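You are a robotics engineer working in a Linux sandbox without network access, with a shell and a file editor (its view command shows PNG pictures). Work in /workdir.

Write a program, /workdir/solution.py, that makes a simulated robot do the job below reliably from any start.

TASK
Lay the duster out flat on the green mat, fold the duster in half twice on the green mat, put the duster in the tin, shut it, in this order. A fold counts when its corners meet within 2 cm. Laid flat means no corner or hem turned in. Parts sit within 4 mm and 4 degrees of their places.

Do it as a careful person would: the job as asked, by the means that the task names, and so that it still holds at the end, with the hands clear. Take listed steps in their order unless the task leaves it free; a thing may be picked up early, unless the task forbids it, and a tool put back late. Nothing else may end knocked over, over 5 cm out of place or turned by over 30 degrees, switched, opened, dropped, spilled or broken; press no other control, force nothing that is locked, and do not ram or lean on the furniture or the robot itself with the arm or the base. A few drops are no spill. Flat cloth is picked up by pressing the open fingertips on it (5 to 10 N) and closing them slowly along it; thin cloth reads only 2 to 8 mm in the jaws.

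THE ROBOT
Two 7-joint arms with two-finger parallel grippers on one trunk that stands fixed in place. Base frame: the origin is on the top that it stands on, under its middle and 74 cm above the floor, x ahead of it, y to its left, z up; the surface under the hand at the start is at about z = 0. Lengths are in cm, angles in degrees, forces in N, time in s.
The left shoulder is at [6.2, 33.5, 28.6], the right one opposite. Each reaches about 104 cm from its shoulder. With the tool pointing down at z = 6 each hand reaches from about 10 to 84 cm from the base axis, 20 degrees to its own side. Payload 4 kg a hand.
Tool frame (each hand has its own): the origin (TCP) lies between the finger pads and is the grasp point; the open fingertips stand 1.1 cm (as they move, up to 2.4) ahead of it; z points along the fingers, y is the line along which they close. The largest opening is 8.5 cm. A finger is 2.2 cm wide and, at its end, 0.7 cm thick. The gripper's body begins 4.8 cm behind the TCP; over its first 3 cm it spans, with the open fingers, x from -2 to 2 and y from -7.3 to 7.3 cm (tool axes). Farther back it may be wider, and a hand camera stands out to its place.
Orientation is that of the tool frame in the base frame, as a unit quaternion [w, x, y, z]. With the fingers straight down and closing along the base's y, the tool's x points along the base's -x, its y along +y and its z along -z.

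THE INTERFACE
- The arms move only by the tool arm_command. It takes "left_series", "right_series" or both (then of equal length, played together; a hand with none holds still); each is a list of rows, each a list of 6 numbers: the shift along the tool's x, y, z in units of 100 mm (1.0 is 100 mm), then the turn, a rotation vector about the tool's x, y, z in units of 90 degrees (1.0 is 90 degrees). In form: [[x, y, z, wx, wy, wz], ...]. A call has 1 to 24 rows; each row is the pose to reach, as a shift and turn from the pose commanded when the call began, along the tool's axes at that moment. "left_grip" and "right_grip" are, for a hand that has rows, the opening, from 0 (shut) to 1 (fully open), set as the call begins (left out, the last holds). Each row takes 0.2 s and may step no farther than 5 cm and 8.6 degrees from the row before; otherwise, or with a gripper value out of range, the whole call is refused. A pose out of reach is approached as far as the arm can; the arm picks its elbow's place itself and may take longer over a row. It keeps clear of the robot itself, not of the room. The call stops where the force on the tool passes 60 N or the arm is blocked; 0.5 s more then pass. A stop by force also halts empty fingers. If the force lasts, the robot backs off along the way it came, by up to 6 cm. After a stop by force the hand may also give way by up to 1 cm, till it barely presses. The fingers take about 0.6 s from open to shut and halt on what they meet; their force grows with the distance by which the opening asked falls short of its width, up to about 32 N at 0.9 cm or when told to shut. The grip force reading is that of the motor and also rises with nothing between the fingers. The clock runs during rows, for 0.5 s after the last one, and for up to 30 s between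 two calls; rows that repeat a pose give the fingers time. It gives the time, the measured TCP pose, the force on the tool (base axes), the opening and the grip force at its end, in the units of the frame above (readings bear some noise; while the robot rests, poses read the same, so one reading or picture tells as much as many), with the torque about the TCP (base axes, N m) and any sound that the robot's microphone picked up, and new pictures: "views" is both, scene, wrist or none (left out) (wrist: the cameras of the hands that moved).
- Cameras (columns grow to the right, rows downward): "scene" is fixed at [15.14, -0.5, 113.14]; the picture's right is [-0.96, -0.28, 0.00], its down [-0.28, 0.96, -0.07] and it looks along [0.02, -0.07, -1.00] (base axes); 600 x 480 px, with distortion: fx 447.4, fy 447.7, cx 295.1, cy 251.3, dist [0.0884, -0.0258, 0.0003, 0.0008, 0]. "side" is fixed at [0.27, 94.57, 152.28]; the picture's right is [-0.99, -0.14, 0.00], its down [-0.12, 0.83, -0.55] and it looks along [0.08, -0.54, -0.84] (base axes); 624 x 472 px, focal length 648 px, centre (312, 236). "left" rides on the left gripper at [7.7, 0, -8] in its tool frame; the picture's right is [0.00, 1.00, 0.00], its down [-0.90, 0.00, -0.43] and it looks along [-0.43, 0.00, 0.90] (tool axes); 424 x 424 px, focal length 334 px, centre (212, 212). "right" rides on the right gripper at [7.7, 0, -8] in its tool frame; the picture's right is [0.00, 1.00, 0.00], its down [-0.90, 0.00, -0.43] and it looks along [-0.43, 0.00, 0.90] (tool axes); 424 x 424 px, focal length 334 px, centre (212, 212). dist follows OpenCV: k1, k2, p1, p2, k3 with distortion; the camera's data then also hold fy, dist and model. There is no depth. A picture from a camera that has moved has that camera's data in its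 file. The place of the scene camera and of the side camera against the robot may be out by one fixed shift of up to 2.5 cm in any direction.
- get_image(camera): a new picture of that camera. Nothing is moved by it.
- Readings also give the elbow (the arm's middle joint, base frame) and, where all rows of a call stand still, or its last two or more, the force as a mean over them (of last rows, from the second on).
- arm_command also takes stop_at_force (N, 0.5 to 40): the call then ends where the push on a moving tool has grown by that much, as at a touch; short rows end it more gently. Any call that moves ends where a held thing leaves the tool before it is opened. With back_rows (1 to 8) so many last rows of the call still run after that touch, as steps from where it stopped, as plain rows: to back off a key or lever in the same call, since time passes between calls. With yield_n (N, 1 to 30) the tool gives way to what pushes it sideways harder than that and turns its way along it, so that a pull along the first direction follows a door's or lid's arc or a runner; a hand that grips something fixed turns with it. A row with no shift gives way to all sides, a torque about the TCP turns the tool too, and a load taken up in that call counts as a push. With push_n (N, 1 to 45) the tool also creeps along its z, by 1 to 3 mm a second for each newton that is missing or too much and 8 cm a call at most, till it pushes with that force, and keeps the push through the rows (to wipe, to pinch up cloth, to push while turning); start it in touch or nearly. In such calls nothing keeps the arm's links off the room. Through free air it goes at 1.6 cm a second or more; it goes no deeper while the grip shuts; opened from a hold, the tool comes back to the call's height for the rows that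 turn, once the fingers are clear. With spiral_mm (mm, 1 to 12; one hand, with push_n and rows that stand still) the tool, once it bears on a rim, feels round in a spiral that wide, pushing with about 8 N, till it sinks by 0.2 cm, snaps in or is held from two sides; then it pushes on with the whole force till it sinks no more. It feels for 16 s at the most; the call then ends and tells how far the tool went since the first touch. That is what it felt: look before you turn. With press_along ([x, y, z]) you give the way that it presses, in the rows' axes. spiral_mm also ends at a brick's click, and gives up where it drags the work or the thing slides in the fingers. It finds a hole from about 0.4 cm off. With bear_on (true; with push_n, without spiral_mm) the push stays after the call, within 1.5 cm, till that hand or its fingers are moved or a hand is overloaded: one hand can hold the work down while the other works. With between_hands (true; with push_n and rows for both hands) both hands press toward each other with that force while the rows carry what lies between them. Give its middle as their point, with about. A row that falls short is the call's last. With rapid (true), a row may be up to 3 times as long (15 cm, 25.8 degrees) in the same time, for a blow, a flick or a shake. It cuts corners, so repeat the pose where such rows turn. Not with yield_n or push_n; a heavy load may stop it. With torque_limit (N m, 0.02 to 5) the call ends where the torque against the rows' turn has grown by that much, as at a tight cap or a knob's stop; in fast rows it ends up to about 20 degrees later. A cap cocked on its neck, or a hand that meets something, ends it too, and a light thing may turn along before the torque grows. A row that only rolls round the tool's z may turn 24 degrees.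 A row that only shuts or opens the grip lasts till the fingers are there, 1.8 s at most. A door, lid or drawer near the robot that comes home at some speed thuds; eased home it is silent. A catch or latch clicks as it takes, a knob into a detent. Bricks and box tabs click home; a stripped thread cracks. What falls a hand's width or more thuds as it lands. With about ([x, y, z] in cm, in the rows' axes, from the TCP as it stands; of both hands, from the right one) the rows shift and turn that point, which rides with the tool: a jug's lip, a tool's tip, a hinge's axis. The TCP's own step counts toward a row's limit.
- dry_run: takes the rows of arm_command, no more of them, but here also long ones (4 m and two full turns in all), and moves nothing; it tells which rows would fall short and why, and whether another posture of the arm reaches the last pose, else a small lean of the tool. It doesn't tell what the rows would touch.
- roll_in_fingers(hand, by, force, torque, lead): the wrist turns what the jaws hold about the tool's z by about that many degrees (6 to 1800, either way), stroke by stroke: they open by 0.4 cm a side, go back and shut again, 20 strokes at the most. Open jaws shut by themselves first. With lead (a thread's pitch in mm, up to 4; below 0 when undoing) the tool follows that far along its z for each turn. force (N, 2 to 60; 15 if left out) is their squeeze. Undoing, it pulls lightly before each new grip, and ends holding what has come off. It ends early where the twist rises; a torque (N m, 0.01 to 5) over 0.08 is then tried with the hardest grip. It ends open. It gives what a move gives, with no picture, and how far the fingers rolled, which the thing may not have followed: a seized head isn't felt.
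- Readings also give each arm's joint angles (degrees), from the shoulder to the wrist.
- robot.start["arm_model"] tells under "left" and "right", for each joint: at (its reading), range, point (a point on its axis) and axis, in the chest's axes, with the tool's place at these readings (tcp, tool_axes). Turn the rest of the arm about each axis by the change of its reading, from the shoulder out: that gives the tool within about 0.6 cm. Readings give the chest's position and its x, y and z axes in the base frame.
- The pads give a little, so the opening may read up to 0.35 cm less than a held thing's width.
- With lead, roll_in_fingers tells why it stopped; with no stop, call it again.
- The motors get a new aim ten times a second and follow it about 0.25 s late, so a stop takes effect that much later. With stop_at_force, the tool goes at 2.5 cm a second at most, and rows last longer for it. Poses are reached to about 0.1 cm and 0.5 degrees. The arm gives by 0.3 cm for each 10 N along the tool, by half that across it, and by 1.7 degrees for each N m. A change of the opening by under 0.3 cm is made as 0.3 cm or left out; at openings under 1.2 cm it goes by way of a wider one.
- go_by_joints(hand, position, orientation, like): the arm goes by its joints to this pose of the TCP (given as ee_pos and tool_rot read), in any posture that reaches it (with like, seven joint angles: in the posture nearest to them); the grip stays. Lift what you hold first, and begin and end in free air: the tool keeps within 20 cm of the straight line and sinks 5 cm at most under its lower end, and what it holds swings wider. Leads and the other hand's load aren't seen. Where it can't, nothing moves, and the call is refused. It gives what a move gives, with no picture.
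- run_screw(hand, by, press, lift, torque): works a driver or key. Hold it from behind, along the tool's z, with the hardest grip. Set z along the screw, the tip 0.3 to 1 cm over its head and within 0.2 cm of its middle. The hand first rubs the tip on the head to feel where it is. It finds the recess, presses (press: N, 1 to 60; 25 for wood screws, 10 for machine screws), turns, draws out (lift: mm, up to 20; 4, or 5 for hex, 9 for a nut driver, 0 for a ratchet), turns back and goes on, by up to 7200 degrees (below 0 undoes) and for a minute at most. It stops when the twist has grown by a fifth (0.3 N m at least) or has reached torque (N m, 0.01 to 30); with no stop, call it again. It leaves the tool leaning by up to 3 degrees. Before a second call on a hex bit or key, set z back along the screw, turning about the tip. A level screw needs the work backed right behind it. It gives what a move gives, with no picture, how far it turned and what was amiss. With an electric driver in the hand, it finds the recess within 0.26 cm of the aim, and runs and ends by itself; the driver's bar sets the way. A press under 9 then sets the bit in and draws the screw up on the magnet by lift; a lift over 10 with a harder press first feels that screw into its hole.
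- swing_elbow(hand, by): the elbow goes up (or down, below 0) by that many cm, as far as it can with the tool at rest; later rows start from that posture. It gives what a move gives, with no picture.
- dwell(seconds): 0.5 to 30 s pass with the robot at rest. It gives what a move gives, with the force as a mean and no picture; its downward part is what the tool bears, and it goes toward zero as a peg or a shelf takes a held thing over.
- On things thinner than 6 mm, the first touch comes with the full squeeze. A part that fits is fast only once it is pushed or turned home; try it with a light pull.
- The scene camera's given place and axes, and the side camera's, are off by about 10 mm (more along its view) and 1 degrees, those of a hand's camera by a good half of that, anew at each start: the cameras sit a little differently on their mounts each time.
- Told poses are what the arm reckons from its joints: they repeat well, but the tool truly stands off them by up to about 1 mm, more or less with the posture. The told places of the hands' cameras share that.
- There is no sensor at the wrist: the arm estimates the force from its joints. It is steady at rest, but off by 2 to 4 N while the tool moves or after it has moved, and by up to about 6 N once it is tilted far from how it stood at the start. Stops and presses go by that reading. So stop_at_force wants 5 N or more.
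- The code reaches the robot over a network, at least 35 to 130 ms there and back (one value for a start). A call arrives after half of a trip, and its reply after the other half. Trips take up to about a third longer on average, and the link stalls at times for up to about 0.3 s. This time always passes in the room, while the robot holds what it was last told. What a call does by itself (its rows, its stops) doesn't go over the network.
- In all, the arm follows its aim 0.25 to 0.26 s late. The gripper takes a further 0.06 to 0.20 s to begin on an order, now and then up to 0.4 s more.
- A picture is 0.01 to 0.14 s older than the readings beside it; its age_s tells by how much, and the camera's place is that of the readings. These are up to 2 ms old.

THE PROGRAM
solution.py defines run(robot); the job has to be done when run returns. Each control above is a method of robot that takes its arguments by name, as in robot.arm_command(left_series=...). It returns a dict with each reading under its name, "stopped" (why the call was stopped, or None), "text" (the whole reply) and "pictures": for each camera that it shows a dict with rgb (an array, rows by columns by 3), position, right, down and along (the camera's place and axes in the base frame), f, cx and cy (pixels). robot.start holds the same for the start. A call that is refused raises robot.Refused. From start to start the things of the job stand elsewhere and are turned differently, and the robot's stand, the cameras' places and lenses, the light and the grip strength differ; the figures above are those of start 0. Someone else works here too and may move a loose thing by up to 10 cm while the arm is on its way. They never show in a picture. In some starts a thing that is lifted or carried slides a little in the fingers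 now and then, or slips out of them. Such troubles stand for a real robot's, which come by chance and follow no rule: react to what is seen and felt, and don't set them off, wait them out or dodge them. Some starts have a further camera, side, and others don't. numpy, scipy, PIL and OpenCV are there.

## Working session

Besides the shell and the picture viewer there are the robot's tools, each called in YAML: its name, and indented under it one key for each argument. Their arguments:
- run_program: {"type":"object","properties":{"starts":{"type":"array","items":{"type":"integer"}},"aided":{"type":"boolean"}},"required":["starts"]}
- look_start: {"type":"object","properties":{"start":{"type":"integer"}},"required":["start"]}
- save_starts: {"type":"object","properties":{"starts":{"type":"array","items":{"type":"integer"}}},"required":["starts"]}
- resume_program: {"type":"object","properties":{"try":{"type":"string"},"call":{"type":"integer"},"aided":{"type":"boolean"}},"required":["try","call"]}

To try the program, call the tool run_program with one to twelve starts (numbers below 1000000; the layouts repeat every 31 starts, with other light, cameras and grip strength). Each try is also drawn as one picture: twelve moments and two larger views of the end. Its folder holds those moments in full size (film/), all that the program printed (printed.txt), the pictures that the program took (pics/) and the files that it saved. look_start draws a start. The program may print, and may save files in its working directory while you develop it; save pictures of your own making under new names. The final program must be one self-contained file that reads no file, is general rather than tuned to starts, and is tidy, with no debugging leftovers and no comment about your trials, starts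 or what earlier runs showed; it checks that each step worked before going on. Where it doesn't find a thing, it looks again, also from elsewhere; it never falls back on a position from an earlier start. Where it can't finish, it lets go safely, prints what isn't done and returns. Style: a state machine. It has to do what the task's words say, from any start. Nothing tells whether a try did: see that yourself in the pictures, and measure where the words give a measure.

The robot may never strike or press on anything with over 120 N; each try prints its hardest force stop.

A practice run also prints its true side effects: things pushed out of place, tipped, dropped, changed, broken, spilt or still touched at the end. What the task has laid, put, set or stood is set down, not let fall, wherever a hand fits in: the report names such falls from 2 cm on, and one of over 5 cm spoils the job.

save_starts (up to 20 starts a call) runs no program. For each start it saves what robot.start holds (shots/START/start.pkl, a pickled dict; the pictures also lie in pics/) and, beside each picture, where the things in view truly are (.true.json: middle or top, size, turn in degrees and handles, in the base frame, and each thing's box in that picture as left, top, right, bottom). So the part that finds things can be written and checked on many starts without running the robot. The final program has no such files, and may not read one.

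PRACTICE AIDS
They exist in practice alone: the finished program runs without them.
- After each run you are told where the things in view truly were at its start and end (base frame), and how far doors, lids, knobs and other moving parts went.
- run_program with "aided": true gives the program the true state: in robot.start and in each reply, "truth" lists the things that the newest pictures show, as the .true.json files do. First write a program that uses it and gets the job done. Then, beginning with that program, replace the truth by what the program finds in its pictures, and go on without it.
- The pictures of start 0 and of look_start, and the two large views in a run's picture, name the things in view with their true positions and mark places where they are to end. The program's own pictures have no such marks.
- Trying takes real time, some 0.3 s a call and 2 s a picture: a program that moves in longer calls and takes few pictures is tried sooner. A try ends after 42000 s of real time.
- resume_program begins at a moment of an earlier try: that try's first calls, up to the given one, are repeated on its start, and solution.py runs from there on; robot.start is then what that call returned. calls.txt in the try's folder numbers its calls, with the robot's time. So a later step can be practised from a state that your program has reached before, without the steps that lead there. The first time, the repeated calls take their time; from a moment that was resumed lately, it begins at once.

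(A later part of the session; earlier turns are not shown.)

```bash
cd /workdir/dev; cat core.py sight.py cloth.py
```

```text
from collections import namedtuple
from itertools import product

import cv2
import numpy as np
from scipy.ndimage import gaussian_filter1d, maximum_filter1d
from scipy.optimize import least_squares, minimize
from scipy.spatial.transform import Rotation as Rot

# ---------------------------------------------------------------- geometry

HANDS = ("left", "right")
OTHER = {"left": "right", "right": "left"}
SHOULDER = {"left": np.array([6.0, 33.0, 28.6]), "right": np.array([6.0, -33.0, 28.6])}
UPPER_ARM, FOREARM, WRIST_TO_TCP = 42.1, 31.5, 31.0
TCP_TO_TIP = 2.3
FULL_OPENING = 8.5
SAFE_GAP = 2.5
UP = np.array([0, 0, 1.0, 0, 0, 0])

# Balls that enclose the hand: x, y, z in the tool frame, and radius.
HAND_BALLS = np.array([
    [0, 1.8, 0.6, 1.3], [0, -1.8, 0.6, 1.3], [0, 2.4, -2.2, 1.7], [0, -2.4, -2.2, 1.7],
    [0, 4.6, -6.3, 2.5], [0, -4.6, -6.3, 2.5], [0, 0, -6.3, 2.8], [0, 0, -11, 4.4], [-4.2, 0, -10.5, 2.6],
    [7.9, 0, -9.3, 2.2], [4.8, 2.6, -15, 2.7], [4.8, -2.6, -15, 2.7],
    [0, 0, -17.5, 4.3], [0, 0, -24, 4.3], [0, 0, -31, 5.5]])

# The robot's fixed parts as rods: one end, other end, radius.
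FIXED_RODS = [((6, 33, 0), (6, 33, 16), 4.8), ((6, -33, 0), (6, -33, 16), 4.8),
              ((6, 33, 16), (6, 33, 29), 6.2), ((6, -33, 16), (6, -33, 29), 6.2),
              ((0, 0, -1), (0, 0, 0), 5.6), ((0, 0, 0), (0, 0, 9), 3.2), ((6.6, -2.2, 12), (6.6, 2.2, 12), 1.5),
              ((6.6, 2.2, 12), (-10, 2.2, 12), 1.5), ((6.6, -2.2, 12), (-10, -2.2, 12), 1.5),
              ((0, 0, 12), (-16, 0, 74), 2.8)]


def unit(deg):
    return np.array([np.cos(np.radians(deg)), np.sin(np.radians(deg))])


def heading(v):
    return np.degrees(np.arctan2(v[1], v[0]))


def nearest(angle, to, period=360):
    return to + (angle - to + period / 2) % period - period / 2


def dist(a, b):
    return float(np.linalg.norm(np.asarray(a, float) - b))


def pose(xy, z, yaw, lean=0.0, toward=0.0):
    """Fingertip place, heading of the hand's camera side, and lean of the hand's body."""
    return np.r_[xy[0], xy[1], z, yaw, lean * unit(toward)]


def turned(p, xy, turn):
    """Pose p, taken level to another place and turned about the upright."""
    return pose(xy, p[2], p[3] + turn, np.hypot(*p[4:]), heading(p[4:]) + turn)


def lean_matrix(p):
    return Rot.from_rotvec(np.c_[-p[:, 5], p[:, 4], np.zeros(len(p))], degrees=True).as_matrix()


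def frames(poses):
    """TCP places and tool rotations of poses."""
    p = np.atleast_2d(poses)
    turn = Rot.from_euler("z", p[:, 3:4], degrees=True).as_matrix() * [1, -1, -1]
    rot = lean_matrix(p) @ turn
    return p[:, :3] - TCP_TO_TIP * rot[:, :, 2], rot


def posture(hand, poses):
    """Elbow-up joint angles (degrees, signs of the left arm), elbows and wrists of poses."""
    tcp, rot = frames(poses)
    wrist = tcp - WRIST_TO_TCP * rot[:, :, 2]
    v = wrist - SHOULDER[hand]
    span = np.linalg.norm(v, axis=1)
    swing = np.arctan2(v[:, 1], v[:, 0])
    bend = np.arccos(np.clip((span**2 - UPPER_ARM**2 - FOREARM**2) / (2 * UPPER_ARM * FOREARM), -1, 1))
    lift = np.arccos(v[:, 2] / span) - np.arctan2(FOREARM * np.sin(bend), UPPER_ARM + FOREARM * np.cos(bend))
    upper = Rot.from_euler("ZY", np.c_[swing, lift]).as_matrix()[:, :, 2]
    m = Rot.from_euler("ZY", np.c_[swing, lift + bend]).as_matrix().transpose(0, 2, 1) @ (rot * [-1, -1, 1])
    angles = np.c_[-swing, lift, 0 * lift, bend, np.arctan2(m[:, 1, 2], m[:, 0, 2]),
                   np.arccos(np.clip(m[:, 2, 2], -1, 1)), np.arctan2(m[:, 2, 1], -m[:, 2, 0])]
    angles = np.degrees(angles)
    angles[:, 6] = nearest(angles[:, 6], -angles[:, 0] - np.atleast_2d(poses)[:, 3])
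    return angles, SHOULDER[hand] + UPPER_ARM * upper, wrist


def foresee(hand, angles, poses):
    """Joint angles and elbows along poses, each reached with the least motion of the joints, as the arm does it."""
    signs = [-1, 1, 1, 1, 1, 1, 1]
    q, course = np.radians(angles) * signs, []
    for wrist, goal in zip(posture(hand, poses)[2], frames(poses)[1] * [-1, -1, 1]):
        for _ in range(2):
            rot, axes = np.eye(3), []
            for k, angle in enumerate(q):
                axes.append(rot[:, 2 - k % 2])
                rot = Rot.from_rotvec(angle * axes[-1]).as_matrix() @ rot
            elbow, fore = SHOULDER[hand] + UPPER_ARM * axes[2], FOREARM * axes[4]
            levers = [elbow + fore - SHOULDER[hand]] * 3 + [fore] + [0 * fore] * 3
            error = np.r_[wrist - elbow - fore, Rot.from_matrix(goal @ rot.T).as_rotvec()]
            q = q + np.linalg.pinv(np.c_[np.cross(axes, levers), axes].T) @ error
        course.append(np.r_[np.degrees(q) * signs, elbow])
    return np.hsplit(np.array(course), [7])


def unwound(hand, poses):
    """Poses with their yaw counted so that the last joint is within half a turn of its middle."""
    p = np.array(poses, float)
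    p[..., 3] += 360 * np.round(posture(hand, p)[0][:, 6] / 360).reshape(p.shape[:-1])
    return p


def roll_excess(hand, xy, yaw):
    """By how much an upright hand's yaw has to change for its last joint to stay well within range."""
    roll = posture(hand, pose(xy, 10, yaw))[0][0, 6]
    return roll - np.clip(roll, -155, 155)


def joint_margin(hand, poses):
    """Degrees left to the nearest joint limit or awkward posture."""
    q = posture(hand, poses)[0]
    return np.min([143 - q[:, 3], q[:, 3] - 15, q[:, 5] - 8, 114 - q[:, 5],
                   170 - abs(q[:, 6]), 110 - abs(q[:, 4])], axis=0)


def arm_balls(hand, poses, elbow=None):
    """Centres (pose, ball, xyz) and radii of balls round the hand, forearm and upper arm."""
    tcp, rot = frames(poses)
    _, guess, wrist = posture(hand, poses)
    elbow = guess if elbow is None else np.atleast_2d(elbow)
    parts = [tcp[:, None] + np.einsum("nij,bj->nbi", rot, HAND_BALLS[:, :3]),
             np.stack([wrist + (elbow - wrist) * t for t in (0.25, 0.5, 0.75, 1)], 1),
             np.stack([elbow + (SHOULDER[hand] - elbow) * t for t in (0.2, 0.4, 0.6)], 1)]
    return np.concatenate(parts, 1), np.r_[HAND_BALLS[:, 3], 4.5, 4.5, 5.5, 6.5, 6.0, 5.5, 5.5]


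def rod_distance(points, a, b):
    a, ab = np.asarray(a, float), np.subtract(b, a)
    t = np.clip((points - a) @ ab / (ab @ ab), 0, 1)
    return np.linalg.norm(points - a - t[..., None] * ab, axis=-1)


def ball_gap(first, second):
    (a, ra), (b, rb) = first, second
    gaps = np.linalg.norm(a[:, :, None] - b[:, None], axis=-1) - ra[:, None] - rb
    return gaps.min(axis=(1, 2))


class Rect:
    """A rectangle that lies level, with the height of its top."""

    def __init__(self, centre, yaw, size, top=0.0):
        self.centre, self.yaw, self.top = np.array(centre[:2], float), float(yaw), top
        self.size = np.broadcast_to(np.asarray(size, float), 2)

    def axes(self):
        return np.array([unit(self.yaw), unit(self.yaw + 90)])

    def at(self, u, v):
        return self.centre + np.array([u, v]) @ self.axes()

    def facing(self, yaw):
        """The same rectangle, with its first axis the one nearest to yaw."""
        quarters = round((nearest(self.yaw, yaw, 90) - self.yaw) / 90)
        return Rect(self.centre, self.yaw + 90 * quarters, np.roll(self.size, quarters), self.top)

    def corners(self):
        return np.array([self.at(*(self.size / 2 * s)) for s in ((1, 1), (-1, 1), (-1, -1), (1, -1))])

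    def rim(self, count=3):
        """Points round the outline, so many to a side."""
        corners = self.corners()
        return np.vstack([np.linspace(a, b, count, endpoint=False) for a, b in zip(corners, np.roll(corners, -1, 0))])

    def outside(self, xy):
        """Signed distance of points from the outline, below zero inside."""
        d = abs((np.asarray(xy)[..., :2] - self.centre) @ self.axes().T) - self.size / 2
        return np.linalg.norm(np.maximum(d, 0), axis=-1) + np.minimum(d.max(axis=-1), 0)

    def gap(self, points):
        return np.hypot(np.maximum(self.outside(points), 0), np.maximum(points[..., 2] - self.top, 0))


def clearance(hand, poses, boxes=()):
    """Smallest gap of the arm to the table, the robot's fixed parts, its own upper arm and boxes."""
    centres, radii = arm_balls(hand, poses)
    n = len(HAND_BALLS)
    gaps = [(centres[:, 2:, 2] - radii[2:]).min(1) + 1.0,
            ball_gap((centres[:, :n - 1], radii[:n - 1]), (centres[:, -3:], radii[-3:]))]
    gaps += [(rod_distance(centres[:, :-2], a, b) - r - radii[:-2]).min(1) for a, b, r in FIXED_RODS]
    gaps += [(box.gap(centres) - radii).min(1) for box in boxes]
    return np.min(gaps, axis=0)


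def room_for(hand, poses, boxes, other=None):
    """Gap (cm) of poses to everything, the other arm's balls included; limits count as gaps."""
    gaps = [clearance(hand, poses, boxes), 1 + joint_margin(hand, poses) / 3,
            (56 - np.linalg.norm(np.atleast_2d(poses)[:, 4:], axis=1)) / 4]
    if other is not None:
        gaps.append(ball_gap(arm_balls(hand, poses), other))
    return np.min(gaps, axis=0)


SWERVES = np.array([(0, 0, 0, yaw, x, y) for yaw in range(-40, 41, 20) for x in range(-40, 41, 8)
                    for y in range(-40, 41, 8) if np.hypot(x, y) <= 42], float)
SWERVE_COST = ((SWERVES / [1, 1, 1, 40, 24, 24])**2).sum(1)
SWERVE_STEP = (SWERVES[:, None, 3:] - SWERVES[:, 3:]) / [20, 8, 8]
SWERVE_STEP = np.where(abs(SWERVE_STEP).max(-1) > 1, np.inf, 0.4 * (SWERVE_STEP**2).sum(-1))


def swerve(hand, poses, boxes, other, fixed_end):
    """Leans and turns the hand along a fingertip path as little as keeps the arm clear."""
    cost, came_from = np.where(SWERVE_COST == 0, 0, np.inf), []
    for i in range(1, len(poses)):
        beside = other and (other[0][[min(i, len(other[0]) - 1)]], other[1])
        room = room_for(hand, poses[i] + SWERVES, boxes, beside)
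        total = cost[:, None] + SWERVE_STEP
        came_from.append(total.argmin(0))
        cost = total.min(0) + SWERVE_COST + 3 * np.maximum(SAFE_GAP - room, 0)**2
    chosen = [SWERVE_COST.argmin() if fixed_end else cost.argmin()]
    for back in came_from[::-1]:
        chosen.append(back[chosen[-1]])
    offsets = SWERVES[chosen[::-1]]
    offsets[1:-1] = (offsets[:-2] + 2 * offsets[1:-1] + offsets[2:]) / 4
    return poses + offsets


# ---------------------------------------------------------------- pictures

CAMERA_PLACE = np.array([7.7, 0, -8.0])
CAMERA_AIM = np.array([-0.33, 0, 0.944])
TINT_LEVEL = {"yellow": 0.33, "green": 0.22, "blue": 0.25}
FIXED_BALLS = (np.vstack([np.linspace(a, b, 2 + int(dist(a, b) / 2)) for a, b, _ in FIXED_RODS]),
               np.hstack([np.full(2 + int(dist(a, b) / 2), r) for a, b, r in FIXED_RODS]))


def white_gains(rgb):
    """Channel gains that make the greyish parts of a picture grey."""
    pixels = rgb.reshape(-1, 3).astype(float)
    top, low = pixels.max(1), pixels.min(1)
    greys = pixels[(top - low < 0.25 * top) & (top > 40) & (top < 245)]
    if len(greys) < 1000:
        return np.ones(3)
    return 1 / np.median(greys / greys.mean(1, keepdims=True), axis=0)


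class Sight:
    """One picture: its camera, how yellow, green and blue it is, and where the robot hides the room."""

    def __init__(self, picture, gains, fix, balls, opening=None):
        self.told_place = np.array(picture["position"], float)
        self.told_axes = np.array([picture["right"], picture["down"], picture["along"]], float).T
        self.focal = np.array([picture["f"], picture.get("fy", picture["f"])], float)
        self.middle = np.array([picture["cx"], picture["cy"]], float)
        self.lens = picture.get("dist", (0,) * 5)
        self.correct(fix)
        r, g, b = cv2.GaussianBlur((picture["rgb"] * gains).astype(np.float32), (0, 0), 0.7).transpose(2, 0, 1)
        top = np.max([r, g, b], axis=0) + 10
        self.tint = {"yellow": np.minimum(r - b, 1.3 * (g - b)) / top, "green": np.minimum(g - r, 2 * (g - b)) / top,
                     "blue": np.minimum(b - r, 1.6 * (b - g)) / top}
        self.clear = np.pad(np.ones(np.array(r.shape) - 6, np.uint8), 3)
        for centre, radius in zip(*balls):
            depth = (centre - self.place) @ self.axes[:, 2]
            if depth > max(radius, 0.5 * dist(centre, self.place)):
                size = radius * self.focal[0] * dist(centre, self.place) / depth**2
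                cv2.circle(self.clear, self.pixels(centre).round().astype(int).tolist(), int(size), 0, -1)
        if opening is not None:
            rows, columns = np.indices(r.shape) - self.middle[::-1, None, None]
            self.clear[(rows > 25 + 3 * opening) & (abs(columns) > 13 * opening - 18) | (rows > 180)] = 0

    def correct(self, fix):
        """Shifts (cm) and turns (degrees) the camera in its own axes."""
        self.place = self.told_place + self.told_axes @ fix[:3]
        self.axes = self.told_axes @ Rot.from_rotvec(fix[3:], degrees=True).as_matrix()

    def pixels(self, points):
        p = (points - self.place) @ self.axes
        x, y = np.clip(np.moveaxis(p[..., :2] / np.maximum(p[..., 2:], 1e-3), -1, 0), -1.5, 1.5)
        k1, k2, p1, p2, k3 = self.lens
        r = np.minimum(x * x + y * y, 1.2)
        gain = 1 + k1 * r + k2 * r**2 + k3 * r**3
        bent = [x * gain + 2 * p1 * x * y + p2 * (r + 2 * x * x), y * gain + p1 * (r + 2 * y * y) + 2 * p2 * x * y]
        return np.stack(bent, -1) * self.focal + self.middle

    def ground(self, pixels, z):
        """Where the rays of a hand camera's pixels meet the level z."""
        rays = np.c_[(pixels - self.middle) / self.focal, np.ones(len(pixels))] @ self.axes.T
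        return self.place[:2] + rays[:, :2] * ((z - self.place[2]) / np.minimum(rays[:, 2:], -1e-3))

    def sample(self, points, colour, blue_hides):
        """Whether each point of a grid has the colour, and whether it can be seen."""
        at = self.pixels(points).astype(np.float32)
        clear = self.clear.copy()
        if colour == "yellow" and blue_hides:
            clear[cv2.dilate(np.uint8(self.tint["blue"] > TINT_LEVEL["blue"]), None, iterations=2) > 0] = 0
        return (cv2.remap(self.tint[colour], at, None, cv2.INTER_LINEAR) > TINT_LEVEL[colour],
                cv2.remap(clear, at, None, cv2.INTER_NEAREST) > 0)

    def outline(self, colour):
        """Pixels on the outer edges of a colour's large patches, where nothing lies over them."""
        fine = np.uint8(cv2.resize(self.tint[colour], None, fx=3, fy=3) > TINT_LEVEL[colour])
        fine = cv2.morphologyEx(fine, cv2.MORPH_CLOSE, cv2.getStructuringElement(cv2.MORPH_ELLIPSE, (25, 25)))
        patches = cv2.findContours(fine, cv2.RETR_EXTERNAL, cv2.CHAIN_APPROX_NONE)[0]
        points = np.vstack([np.zeros((0, 2))] + [p[::8, 0] for p in patches if len(p) > 300]) / 3 - 1 / 3
        plain = self.clear.copy()
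        for other in {"yellow", "blue"} - {colour}:
            plain[self.tint[other] > TINT_LEVEL[other]] = 0
        columns, rows = points.round().astype(int).T
        return points[cv2.erode(plain, None, iterations=4)[rows, columns] > 0]


class Chart:
    """A view of one colour from straight above, merged from sights."""

    def __init__(self, sights, colour, centre, reach, cell, z=0.3, blue_hides=True):
        self.cell, self.origin = cell, np.asarray(centre[:2], float) - reach
        steps = np.arange(0, 2 * reach, cell)
        self.xy = np.stack(np.meshgrid(steps, steps), -1) + self.origin
        points = np.dstack([self.xy, np.full(self.xy.shape[:2], z)])
        coloured, visible = np.array([s.sample(points, colour, blue_hides) for s in sights]).swapaxes(0, 1)
        self.seen = visible.any(0)
        self.seen[[0, -1]] = self.seen[:, [0, -1]] = False
        self.mask = self.seen & (coloured | ~visible).all(0)

    def places(self, cells):
        return self.origin + np.asarray(cells) * self.cell

    def read(self, grid, xy):
        cells = np.clip(np.round((np.asarray(xy) - self.origin) / self.cell).astype(int), 0, len(grid) - 1)
        return grid[cells[..., 1], cells[..., 0]]

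    def disc(self, radius):
        n = int(round(radius / self.cell))
        return np.uint8(np.hypot(*np.mgrid[-n:n + 1, -n:n + 1]) <= n + 0.3)

    def keep_largest(self, gap):
        """Drops all but the largest patch, with its narrow gaps and its holes filled."""
        closed = cv2.morphologyEx(np.uint8(self.mask), cv2.MORPH_CLOSE, self.disc(gap))
        patches = cv2.findContours(closed, cv2.RETR_EXTERNAL, cv2.CHAIN_APPROX_NONE)[0]
        self.rim, filled = np.zeros((0, 2)), np.zeros_like(closed)
        if patches:
            rim = max(patches, key=cv2.contourArea)
            self.rim = self.places(rim[:, 0])
            cv2.drawContours(filled, [rim], 0, 1, -1)
        self.mask = filled > 0
        self.area = self.mask.sum() * self.cell**2
        return self


def bounding(points, top=0.0):
    centre, size, yaw = cv2.minAreaRect(np.float32(points))
    return Rect(centre, yaw, size, top)


def calibrate(sights, mat):
    """The mat, and each hand camera's small offset on its mount, from the mat's edges in several sights."""
    edges = [(hand, s, s.outline("green")) for hand, s in sights]
    edges = [(hand, s, e[abs(mat.outside(s.ground(e, mat.top))) < 2.5]) for hand, s, e in edges]

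    def unpack(v):
        return Rect(v[:2], v[2], v[3:5], mat.top), {"left": v[5:11], "right": v[11:]}

    def misfit(v):
        rect, fixes = unpack(v)
        parts = [v[5:] / 12]
        for hand, s, e in edges:
            s.correct(fixes[hand])
            parts.append(rect.outside(s.ground(e, rect.top)) / 3)
        return np.hstack(parts)

    v = np.r_[mat.centre, mat.yaw, mat.size, np.zeros(12)]
    for scale in (0.2, 0.03):
        v = least_squares(misfit, v, loss="cauchy", f_scale=scale, max_nfev=40).x
    return unpack(v)


def find_squares(sights, side, centre, reach, least):
    """Blue squares near a place, best first, each with whether it has a knob in its middle."""
    chart, cloth = (Chart(sights, colour, centre, reach + side, 0.5, 2.0, False) for colour in ("blue", "yellow"))
    plain = chart.seen & ~chart.mask & ~cloth.mask
    votes = np.float32(chart.mask) - plain
    offsets = np.stack(np.meshgrid(*[np.arange(-32, 33) * chart.cell] * 2), -1)
    yaws, scores = np.arange(0, 90, 6), []
    for yaw in yaws:
        outside = Rect((0, 0), yaw, side).outside(offsets)
        kernel = (outside < 0) - 0.5 * ((outside > 1) & (outside < 3.5))
        scores.append(cv2.filter2D(votes, -1, kernel / (outside < 0).sum(), borderType=cv2.BORDER_CONSTANT))
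    scores, found = np.array(scores) * (np.linalg.norm(chart.xy - centre, axis=-1) < reach), []
    while len(found) < 2 and scores.max() > least:
        k, row, column = np.unravel_index(scores.argmax(), scores.shape)
        square = Rect(chart.xy[row, column], yaws[k], side)
        scores[:, square.outside(chart.xy) < 0.35 * side] = 0
        middle = np.linalg.norm(chart.xy - square.centre, axis=-1) < 4
        found.append((square, (middle & plain).sum() * chart.cell**2 > 2))
    return found


def fit_box(sights, guess, top):
    """Fits the outline of a blue box to the sights; gives it with the share of its outline that fits."""
    levels = np.linspace(0, top, 5)
    rays = np.hstack([[s.ground(e, z) for z in levels] for s in sights for e in [s.outline("blue")]])
    rays = rays[:, abs(guess.outside(rays).min(0)) < 2.5]
    if rays.shape[1] < 30:
        return guess, 0.0

    def misfit(v):
        return np.r_[Rect(v[:2], v[2], v[3]).outside(rays).min(0), v[3] - guess.size[0]]

    v = np.r_[guess.centre, guess.yaw, guess.size[0]]
    for scale in (0.6, 0.08):
        v = least_squares(misfit, v, loss="cauchy", f_scale=scale, max_nfev=40).x
    box = Rect(v[:2], v[2], v[3], top)
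    fitting = rays[-1, abs(misfit(v)[:-1]) < 0.2] - box.centre
    return box, len(np.unique(np.degrees(np.arctan2(fitting[:, 1], fitting[:, 0])) // 15)) / 24


# ---------------------------------------------------------------- the duster's outline

SIDE = 28.0
RIM_STEP = 0.1


class Tip:
    """A point of the outline that juts out; quality tells how much it looks like a plain corner."""

    def __init__(self, place, inward, quality):
        self.place, self.inward, self.quality = place, inward, quality


def line_through(points):
    """Middle of points and their direction, from the first to the last."""
    middle = points.mean(0)
    along = np.linalg.svd(points - middle, full_matrices=False)[2][0]
    return middle, along * np.sign(along @ (points[-1] - points[0]))


def cross(a, b):
    return a[..., 0] * b[..., 1] - a[..., 1] * b[..., 0]


class Outline(Chart):
    """The duster as seen from above: its rim, anticlockwise in even steps, and its tips."""

    def __init__(self, sights, centre, reach, z=0.3):
        super().__init__(sights, "yellow", centre, reach, RIM_STEP, z)
        self.keep_largest(RIM_STEP)
        self.tips, self.open = [], np.zeros(len(self.rim), bool)
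        if self.area > 4:
            rim = gaussian_filter1d(self.rim[::-1], 1.5, axis=0, mode="wrap")
            walked = np.r_[0, np.linalg.norm(np.diff(rim, axis=0), axis=1).cumsum()]
            self.rim = np.c_[tuple(np.interp(np.arange(0, walked[-1], RIM_STEP), walked, c) for c in rim.T)]
            self.open = self.read(cv2.erode(np.uint8(self.seen | self.mask), self.disc(0.4)), self.rim) > 0
            self.centre = self.xy[self.mask].mean(0)
            self.find_tips()

    def stretch(self, first, last):
        return np.arange(first, last) % len(self.rim)

    def find_tips(self):
        before, after = self.rim - np.roll(self.rim, 12, 0), np.roll(self.rim, -12, 0) - self.rim
        turn = np.degrees(np.arctan2(cross(before, after), (before * after).sum(1)))
        for i in np.flatnonzero((turn > 32) & (turn == maximum_filter1d(turn, 25, mode="wrap"))):
            if not self.open[self.stretch(i - 20, i + 20)].all():
                continue
            (a, to_tip), (b, away) = (line_through(self.rim[self.stretch(i + k, i + k + 17)]) for k in (-21, 5))
            angle = 180 - np.degrees(np.arctan2(cross(to_tip, away), to_tip @ away))
            apex = a + to_tip * cross(b - a, away) / max(cross(to_tip, away), 0.2)
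            blunt = np.linalg.norm(self.rim[self.stretch(i - 5, i + 6)] - apex, axis=1).min()
            quality = np.exp(-((angle - 88) / 26)**2 - (max(blunt - 0.2, 0) / 0.3)**2)
            self.tips.append(Tip(apex if blunt < 0.4 else self.rim[i], heading(away - to_tip), quality))

    def fit(self, size):
        """The rectangle of a size whose sides follow most of the outline without cutting through it."""
        rim, half = self.rim[self.open | (self.open.sum() < 30)][::3], np.asarray(size) / 2
        tries = []
        for yaw in range(0, 180, 2):
            axes = np.array([unit(yaw), unit(yaw + 90)])
            along = self.rim @ axes.T
            tries += [Rect(np.array(c) @ axes, yaw, size) for c in product(*zip(along.min(0) + half, along.max(0) - half))]
        gaps = np.array([rect.outside(rim) for rect in tries])
        best = tries[(np.exp(-(gaps / 0.5)**2) - 2 * (gaps > 0.8)).sum(1).argmax()]
        v = least_squares(lambda v: Rect(v[:2], v[2], size).outside(rim), np.r_[best.centre, best.yaw],
                          loss="cauchy", f_scale=0.3, max_nfev=20).x
        return Rect(v[:2], v[2], size)

    def tip_near(self, place, within):
        """The most corner-like tip near a place, if there is one."""
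        return max((t for t in self.tips if dist(t.place, place) < within), key=lambda t: t.quality, default=None)

    def shows(self, place, within):
        """Whether nothing hides the outline near a place."""
        return self.open[np.linalg.norm(self.rim - place, axis=1) < within].all()

    def corner_tips(self, rect):
        """The tips at a rectangle's corners; where there is none, the outline's nearest point stands in."""
        tips = []
        for k, corner in enumerate(rect.corners()):
            tip = self.tip_near(corner, 3.5)
            place = tip.place if tip else self.rim[np.linalg.norm(self.rim - corner, axis=1).argmin()]
            tips.append(Tip(place, rect.yaw + 225 + 90 * k, tip.quality + 0.01 if tip else 0))
        return tips

    def farthest(self, direction):
        """The point of the outline that lies farthest in a direction."""
        place = self.rim[(self.rim @ unit(direction)).argmax()]
        return Tip(place, heading(self.centre - place), 0)

    def misfit(self, rect):
        """How far (cm) the outline falls short of a rectangle at the most, and how far it juts out of it."""
        gaps = rect.outside(self.rim[self.open])
        return -gaps.min(initial=0), gaps.max(initial=0)

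    def differs(self, earlier):
        """Whether this outline, as far as it is seen, is not where an earlier one was."""
        rims = [self.rim[self.open][::5], earlier.rim[earlier.open][::5]]
        rims[1] = rims[1][self.read(cv2.erode(np.uint8(self.seen), self.disc(1.0)), rims[1]) > 0]
        rims[0] = rims[0][earlier.read(cv2.erode(np.uint8(earlier.seen), self.disc(1.0)), rims[0]) > 0]
        if not len(self.rim):
            return True
        gaps = np.hstack([np.linalg.norm(a[:, None] - b[::3], axis=-1).min(1) for a, b in zip(rims, (earlier.rim, self.rim))])
        return len(gaps) > 0 and np.mean(gaps > 0.9) > 0.35
```

```bash
cd /workdir/dev; cat arms.py eyes.py scene.py
```

```text
# ---------------------------------------------------------------- arms

MIRROR = {"left": np.ones(7), "right": np.array([-1, 1, -1, 1, -1, 1, -1])}
JOINT_LIMITS = np.array([175, 126, 175, 145, 175, 117, 175])
ELBOW_ROOM = 14.0
SWING_HEIGHT = 16.0


class Trouble(Exception):
    """A step did not go as planned."""


class Arms:
    """Moves both hands through poses given in the base frame."""

    def __init__(self, robot):
        self.robot, self.reading = robot, robot.start
        self.boxes, self.shut = [], dict.fromkeys(HANDS, False)

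    def tcp(self, hand):
        w, x, y, z = self.reading[hand + "_tool_rot"]
        return np.array(self.reading[hand + "_ee_pos"], float), Rot.from_quat([x, y, z, w]).as_matrix()

    def width(self, hand):
        return self.reading[hand + "_grip_width"]

    def holds(self, hand):
        """Whether the fingers are shut on something."""
        return self.shut[hand] and self.width(hand) > 0.015

    def force(self, hand):
        return np.array(self.reading[hand + "_wrist_force"], float)

    def where(self, hand):
        """The hand's pose, with its yaw counted the way the last joint has turned."""
        place, rot = self.tcp(hand)
        p = pose(place + TCP_TO_TIP * rot[:, 2], place[2] + TCP_TO_TIP * rot[2, 2], 0,
                 np.degrees(np.arccos(np.clip(-rot[2, 2], -1, 1))), heading(-rot[:, 2]))
        p[3] = heading((lean_matrix(p[None])[0].T @ rot)[:, 0])
        q = posture(hand, p)[0][0]
        turned = self.reading[hand + "_joint angles"][6] * MIRROR[hand][6]
        p[3] += 360 * np.round((q[6] - turned) / 360)
        return p

    def balls(self, hand):
        return arm_balls(hand, self.where(hand), self.reading[hand + "_elbow"])

    def trace(self, routes, step=3.5, turn=7.5):
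        """Evenly spaced poses from where the hands are through their waypoints."""
        ways = {h: [self.where(h)] + list(np.atleast_2d(r)) for h, r in routes.items()}
        legs = max(map(len, ways.values()))
        ways = np.array([w + w[-1:] * (legs - len(w)) for w in ways.values()])
        rows = []
        for a, b in zip(ways.swapaxes(0, 1)[:-1], ways.swapaxes(0, 1)[1:]):
            spin = np.linalg.norm((b - a)[:, 3:], axis=1).max()
            shift = np.linalg.norm((b - a)[:, :3], axis=1).max() + TCP_TO_TIP * np.radians(spin) / 2
            n = int(np.ceil(max(shift / step, spin / turn, 1)))
            rows += [a + (b - a) * k / n for k in range(1, n + 1)]
        return dict(zip(routes, np.array(rows).swapaxes(0, 1)))

    def series(self, hand, poses):
        place, rot = self.tcp(hand)
        places, rots = frames(poses)
        turns = Rot.from_matrix(rot.T @ rots).as_rotvec(degrees=True)
        return np.c_[(places - place) @ rot / 10, turns / 90].tolist()

    def play(self, rows, grip=None, views="none", **options):
        """Runs rows of poses, in as many calls as they need; False if a call was stopped."""
        count = len(next(iter(rows.values())))
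        self.shut.update({h: opening == 0 for h, opening in (grip or {}).items()})
        for part in np.array_split(np.arange(count), -(-count // 24)):
            call = {h + "_series": self.series(h, r[part]) for h, r in rows.items()}
            call.update({h + "_grip": opening / FULL_OPENING for h, opening in (grip or {}).items()})
            self.reading = self.robot.arm_command(views=views if part[-1] == count - 1 else "none", **call, **options)
            if self.reading["stopped"] or "out of reach" in self.reading["text"]:
                return False
        return True

    def move(self, routes, step=3.5, turn=7.5, **options):
        return self.play(self.trace(routes, step, turn), **options)

    def hold(self, hands, rows, **options):
        return self.play({h: np.tile(self.where(h), (rows, 1)) for h in hands}, **options)

    def margin(self, rows):
        """Smallest gap (cm) along rows of poses; near joint limits count as small gaps."""
        balls = {h: arm_balls(h, rows[h]) if h in rows else self.balls(h) for h in HANDS}
        gaps = [ball_gap(balls["left"], balls["right"])]
        for hand, poses in rows.items():
            gaps += [clearance(hand, poses, self.boxes), 1 + joint_margin(hand, poses) / 3]
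        return np.min(gaps, axis=0)

    def steer(self, routes, fixed_end=True, step=2.5):
        """Poses along the routes, with the hands leaned and turned where they lack room."""
        plain = {h: np.vstack([self.where(h), r]) for h, r in self.trace(routes, step, 7.5).items()}
        rows = dict(plain)
        for mind_other in (False, True):
            for hand in rows:
                other = arm_balls(OTHER[hand], rows[OTHER[hand]]) if OTHER[hand] in rows else self.balls(OTHER[hand])
                if OTHER[hand] in rows and not mind_other:
                    other = None
                if room_for(hand, rows[hand], self.boxes, other)[2:].min(initial=np.inf) < SAFE_GAP - 0.7:
                    rows[hand] = swerve(hand, plain[hand], self.boxes, other, fixed_end)
        return {h: r[1:] for h, r in rows.items()}

    def set_posture(self, hand, p):
        """Takes the arm to pose p with its elbow straight up."""
        place, rot = frames(p)
        angles = posture(hand, p)[0][0] * MIRROR[hand]
        x, y, z, w = Rot.from_matrix(rot[0]).as_quat()
        self.reading = self.robot.go_by_joints(hand=hand, position=place[0].tolist(),
                                               orientation=[float(w), float(x), float(y), float(z)],
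                                               like=angles.tolist())

    def touch(self, hand, p, force=5):
        """Lowers a hand toward pose p till it meets something; False if it meets nothing."""
        return not self.move({hand: p}, step=0.5, stop_at_force=force)

    def press(self, hand, poses, push, **options):
        """Runs rows of poses with the hand pushing straight down."""
        return self.play({hand: np.array(poses)}, push_n=float(np.clip(push, 2, 40)),
                         press_along=(-self.tcp(hand)[1][2]).tolist(), **options)

    def bear_on(self, hand, p, opening, push):
        """Sets the fingertips on what lies at pose p; gives the force reading that stands for no push."""
        self.move({hand: [p + 4 * UP, p + UP]}, step=2.5, grip={hand: opening})
        zero = np.clip(self.force(hand)[2], -1, 4)
        self.touch(hand, p - 1.6 * UP)
        self.press(hand, [self.where(hand)] * 2, zero + push)
        return zero

    def pinch(self, hand, p, opening, push):
        """Presses the open fingertips down at pose p and closes them along what they stand on."""
        zero = self.bear_on(hand, p, opening, push)
        self.press(hand, [self.where(hand)] * 3, zero + push, grip={hand: 1.4})
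        self.press(hand, [self.where(hand) + pose(0.15 * unit(p[3]), 0, 0)] * 3, zero + 3, grip={hand: 0})
        self.move({hand: self.where(hand) + 0.6 * UP})
        return self.holds(hand)

    def glide(self, routes, fixed_end=True, step=3.5, **options):
        """Moves along routes with the hands leaned as they need; a way without room is refused."""
        rows = self.trace(self.steer(routes, fixed_end, step), 4.4, 7.9)
        if self.margin(rows)[2:].min(initial=np.inf) < -1.0:
            raise Trouble("there is no room for the arms")
        return self.play(rows, **options)

    def strain(self, hand, poses):
        """Whether the elbow would come near a wall along poses, and whether it would stray from being straight up."""
        angles, elbows = foresee(hand, self.reading[hand + "_joint angles"] * MIRROR[hand], poses)
        _, lift, roll, *_ = angles[-1]
        return (min(box.gap(elbows).min() for box in self.boxes) < ELBOW_ROOM,
                abs(roll) > np.clip(25 + 1.5 * lift, 25, 70) or (abs(angles) > JOINT_LIMITS - 2).any())

    def swing(self, hand, goal, **options):
        """Takes an empty hand to a pose by the arm's joints, which sets the elbow straight again."""
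        start = self.where(hand)
        if start[2] < SWING_HEIGHT - 1:
            self.glide({hand: start + UP * (SWING_HEIGHT - start[2])}, fixed_end=False)
        try:
            self.set_posture(hand, goal + UP * max(SWING_HEIGHT - goal[2], 0))
        except self.robot.Refused:
            return False
        return self.glide({hand: goal}, **options)

    def way(self, hand, goal, height=11.0):
        """Rows from a hand to a pose, over what stands on the table and round the robot."""
        start = self.where(hand)
        near = dist(start[:2], goal[:2]) < 7
        rise, drop = (p + UP * max(0 if near else height - p[2], 0) for p in (start, goal))
        middle, best = (rise + drop) / 2, None
        for x, y, z in ((0, 0, 0), (10, 0, 6), (20, 0, 8), (10, -12, 6), (10, 12, 6), (0, 0, 16)):
            route = [rise, middle + [x, y, z, 0, 0, 0], drop, goal]
            route = [b for a, b in zip([start] + route, route) if dist(a, b) > 0.01] or [goal]
            rows = self.trace(self.steer({hand: route}, step=4.0), 4.4, 7.9)
            gaps = self.margin(rows)
            merit = gaps[1:].min(initial=SAFE_GAP) - min(gaps[0], gaps[-1], SAFE_GAP)
            if best is None or merit > best[0]:
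                best = merit, rows if gaps[1:].min(initial=SAFE_GAP) > -1.0 else None
            if merit > -1.2:
                break
        return best[1]

    def travel(self, hand, goal, **options):
        """Takes an empty hand to a pose."""
        rows = self.way(hand, goal)
        if rows and not any(self.strain(hand, rows[hand])) and self.play(rows, **options):
            return
        if not self.swing(hand, goal, **options):
            rows = self.way(hand, goal)
            if not rows or self.strain(hand, rows[hand])[0] or not self.play(rows, **options):
                raise Trouble(f"the {hand} hand does not get through")


# ---------------------------------------------------------------- looking

class Eyes:
    """Takes pictures, from wherever a thing can be seen best."""

    def __init__(self, robot, arms):
        self.robot, self.arms = robot, arms
        self.gains = {name: white_gains(p["rgb"]) for name, p in robot.start["pictures"].items()}
        self.fixes = {name: np.zeros(6) for name in self.gains}

    def hiding(self, but=None):
        """Balls round the robot's parts, except for one hand."""
        parts = [FIXED_BALLS]
        for hand in HANDS:
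            centres, radii = self.arms.balls(hand)
            first = len(HAND_BALLS) if hand == but else 0
            parts.append((centres[0, first:], radii[first:]))
        return np.vstack([c for c, _ in parts]), np.hstack([r for _, r in parts])

    def snap(self, camera, close=False):
        if camera in HANDS:
            self.arms.hold([camera], 1, views="wrist")
            picture, opening = self.arms.reading["pictures"][camera], self.arms.width(camera)
        else:
            picture, opening = self.robot.get_image(camera=camera)["pictures"][camera], None
        return Sight(picture, self.gains[camera], self.fixes[camera], ((), ()) if close else self.hiding(camera), opening)

    def viewpoint(self, hand, xy, height, reach, yaw=None):
        """The pose from which a hand's camera best sees a round place on the table."""
        poses = np.array([pose((0, 0), 0, y, lean, y) for y in range(0, 360, 15) for lean in (-32, -20, -8, 4, 16)])
        tcp, rot = frames(poses)
        eye, aim = tcp + rot @ CAMERA_PLACE, rot @ CAMERA_AIM
        wanted = np.r_[xy[:2], 0] + aim * height / aim[:, 2:]
        poses[:, :3] = wanted - eye
        poses = unwound(hand, poses)
        ring = np.array([np.r_[xy[:2] + reach * unit(a), 0] for a in range(0, 360, 30)])
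        other = self.arms.balls(OTHER[hand])
        centres, radii = np.vstack([FIXED_BALLS[0], other[0][0]]), np.r_[FIXED_BALLS[1], other[1]]
        hidden = [np.mean([(rod_distance(centres, e, p) < radii).any() for p in ring]) for e in wanted]
        here = self.arms.where(hand)
        turn = abs(poses[:, 3] - here[3]) / 150 if yaw is None else abs(nearest(poses[:, 3], yaw) - yaw) / 30
        cost = (2 * np.maximum(SAFE_GAP + 1 - room_for(hand, poses, self.arms.boxes, other), 0) + turn
                + 3 * np.array(hidden) + np.degrees(np.arccos(-aim[:, 2])) / 20
                + np.maximum(abs(posture(hand, poses)[0][:, 6]) - 130, 0) / 10)
        return poses[cost.argmin()]

    def look(self, hand, xy, height, reach=10.0, yaw=None):
        self.arms.travel(hand, self.viewpoint(hand, xy, height, reach, yaw), grip={hand: FULL_OPENING})
        return self.snap(hand)


# ---------------------------------------------------------------- the things

PARK = {"left": pose((20, 62), 26, 60), "right": pose((46, -36), 24, 0)}
ROOM = [Rect((115, 0), 0, (100, 400), 200), Rect((0, -111), 0, (400, 100), 200), Rect((50, 92), 0, (28, 100), 32)]
SEARCH = np.array([(36, -20), (42, 4), (30, -40), (18, -14), (24, 18)], float)
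TIN_SIDE, TIN_HEIGHT, TIN_WALL = 18.6, 5.0, 0.5
LID_HEIGHT = 1.5


class Scene:
    """Finds the things and keeps where they were last seen."""

    def __init__(self, arms, eyes):
        self.arms, self.eyes = arms, eyes
        self.mat = self.tin = self.lid = self.duster = None
        self.mind()

    def mind(self, *boxes):
        """Sets which boxes the arms keep clear of, besides the room."""
        self.arms.boxes = ROOM + list(boxes)

    def park(self, hand):
        if dist(self.arms.where(hand)[:3], PARK[hand][:3]) > 2:
            self.arms.travel(hand, unwound(hand, PARK[hand]))

    def overview(self, colour, least):
        """A colour's largest patch on the work top, from the fixed camera, if need be with the arms aside."""
        for aside in ((), HANDS):
            for hand in aside:
                self.park(hand)
            chart = Chart([self.eyes.snap("scene")], colour, (25, -10), 48, 0.5).keep_largest(2.0)
            if chart.area > least:
                return chart
        return None

    def find_mat(self):
        """Finds the mat, and by it how the hand cameras sit on their mounts."""
        seen = self.overview("green", 700)
        if seen is None:
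            raise Trouble("the mat is not in sight")
        rough = bounding(seen.rim, 0.2)
        corner = max(rough.corners(), key=lambda c: c[0] - c[1])
        near = corner + (rough.centre - corner) * 0.35
        views = {"left": ((near, 32, 8, -140), (near, 26, 8, 50), (rough.centre, 56, 18, -40)),
                 "right": ((rough.centre, 56, 18, 70), (near, 26, 8, -30), (near, 32, 8, 170))}
        sights = []
        for hand, places in views.items():
            self.park(OTHER[hand])
            sights += [(hand, self.eyes.look(hand, *place)) for place in places]
        wide = Chart([sights[2][1], sights[3][1]], "green", rough.centre, 35, 0.4).keep_largest(1.5)
        if wide.area < 700:
            raise Trouble("the mat is not in sight")
        mat, fixes = calibrate(sights, bounding(wide.rim, 0.2))
        self.mat = mat.facing(0)
        self.eyes.fixes.update(fixes)

    def find_boxes(self):
        """Finds the tin and its lid, from as many places as that takes."""
        self.park("left")
        sights = []
        for place in SEARCH:
            sights.append(self.eyes.look("right", place, 62, 20))
            found = {knob: square for square, knob in find_squares(sights, TIN_SIDE, (30, -15), 45, 0.45)}
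            if len(found) == 2:
                self.tin, self.lid = fit_box(sights, found[False], TIN_HEIGHT)[0], fit_box(sights, found[True], LID_HEIGHT)[0]
                return self.mind(self.tin, self.lid)
        raise Trouble("the tin and its lid are not both in sight")

    def measure(self, box):
        """Looks closely at a box that was seen before, and follows it if it has been moved."""
        self.park("left")
        for turn in (None, None, 120):
            sight = self.eyes.look("right", box.centre, 32 + box.top, 12, turn and self.arms.where("right")[3] + turn)
            before = box.centre
            if self.follow(box, [sight]) > 0.6 and dist(box.centre, before) < 4:
                return sight
        self.tin = self.lid = None
        raise Trouble("the tin or its lid is not where it was")

    @staticmethod
    def follow(box, sights):
        """Fits a box's place to sights; gives the share of its outline that they bear out."""
        guesses = [box] + [square for square, _ in find_squares(sights, TIN_SIDE, box.centre, 13, 0.15)[:1]]
        fit, share = max((fit_box(sights, guess, box.top) for guess in guesses), key=lambda f: f[1])
        if share > 0.25:
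            box.centre, box.yaw = fit.centre, nearest(fit.yaw, box.yaw, 90)
        return share

    def find_duster(self):
        """The duster's outline, from as many places as it takes to see nearly all of it."""
        if self.duster is None:
            seen = self.overview("yellow", 40)
            self.duster = SEARCH[0] if seen is None else seen.rim.mean(0)
        hand = "left" if self.duster[1] < -8 and self.duster[0] < 25 else "right"
        self.park(OTHER[hand])
        sights, places = [], list(SEARCH)
        while len(sights) < 3 and places:
            yaw = self.arms.where(hand)[3] + 110 if sights else None
            sights.append(self.eyes.look(hand, self.duster, 48, 16, yaw))
            outline = Outline(sights, self.duster, 30)
            if outline.area < 60:
                sights, self.duster = [], places.pop(0)
                continue
            self.duster = outline.centre
            if outline.open.mean() > 0.95:
                break
        if not sights:
            self.duster = None
            raise Trouble("the duster is not in sight")
        return outline

    def support(self, xy):
        """The height of what cloth lies on at a place."""
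        return self.lid.top if self.lid.outside(xy) < 1 else 0.0
```

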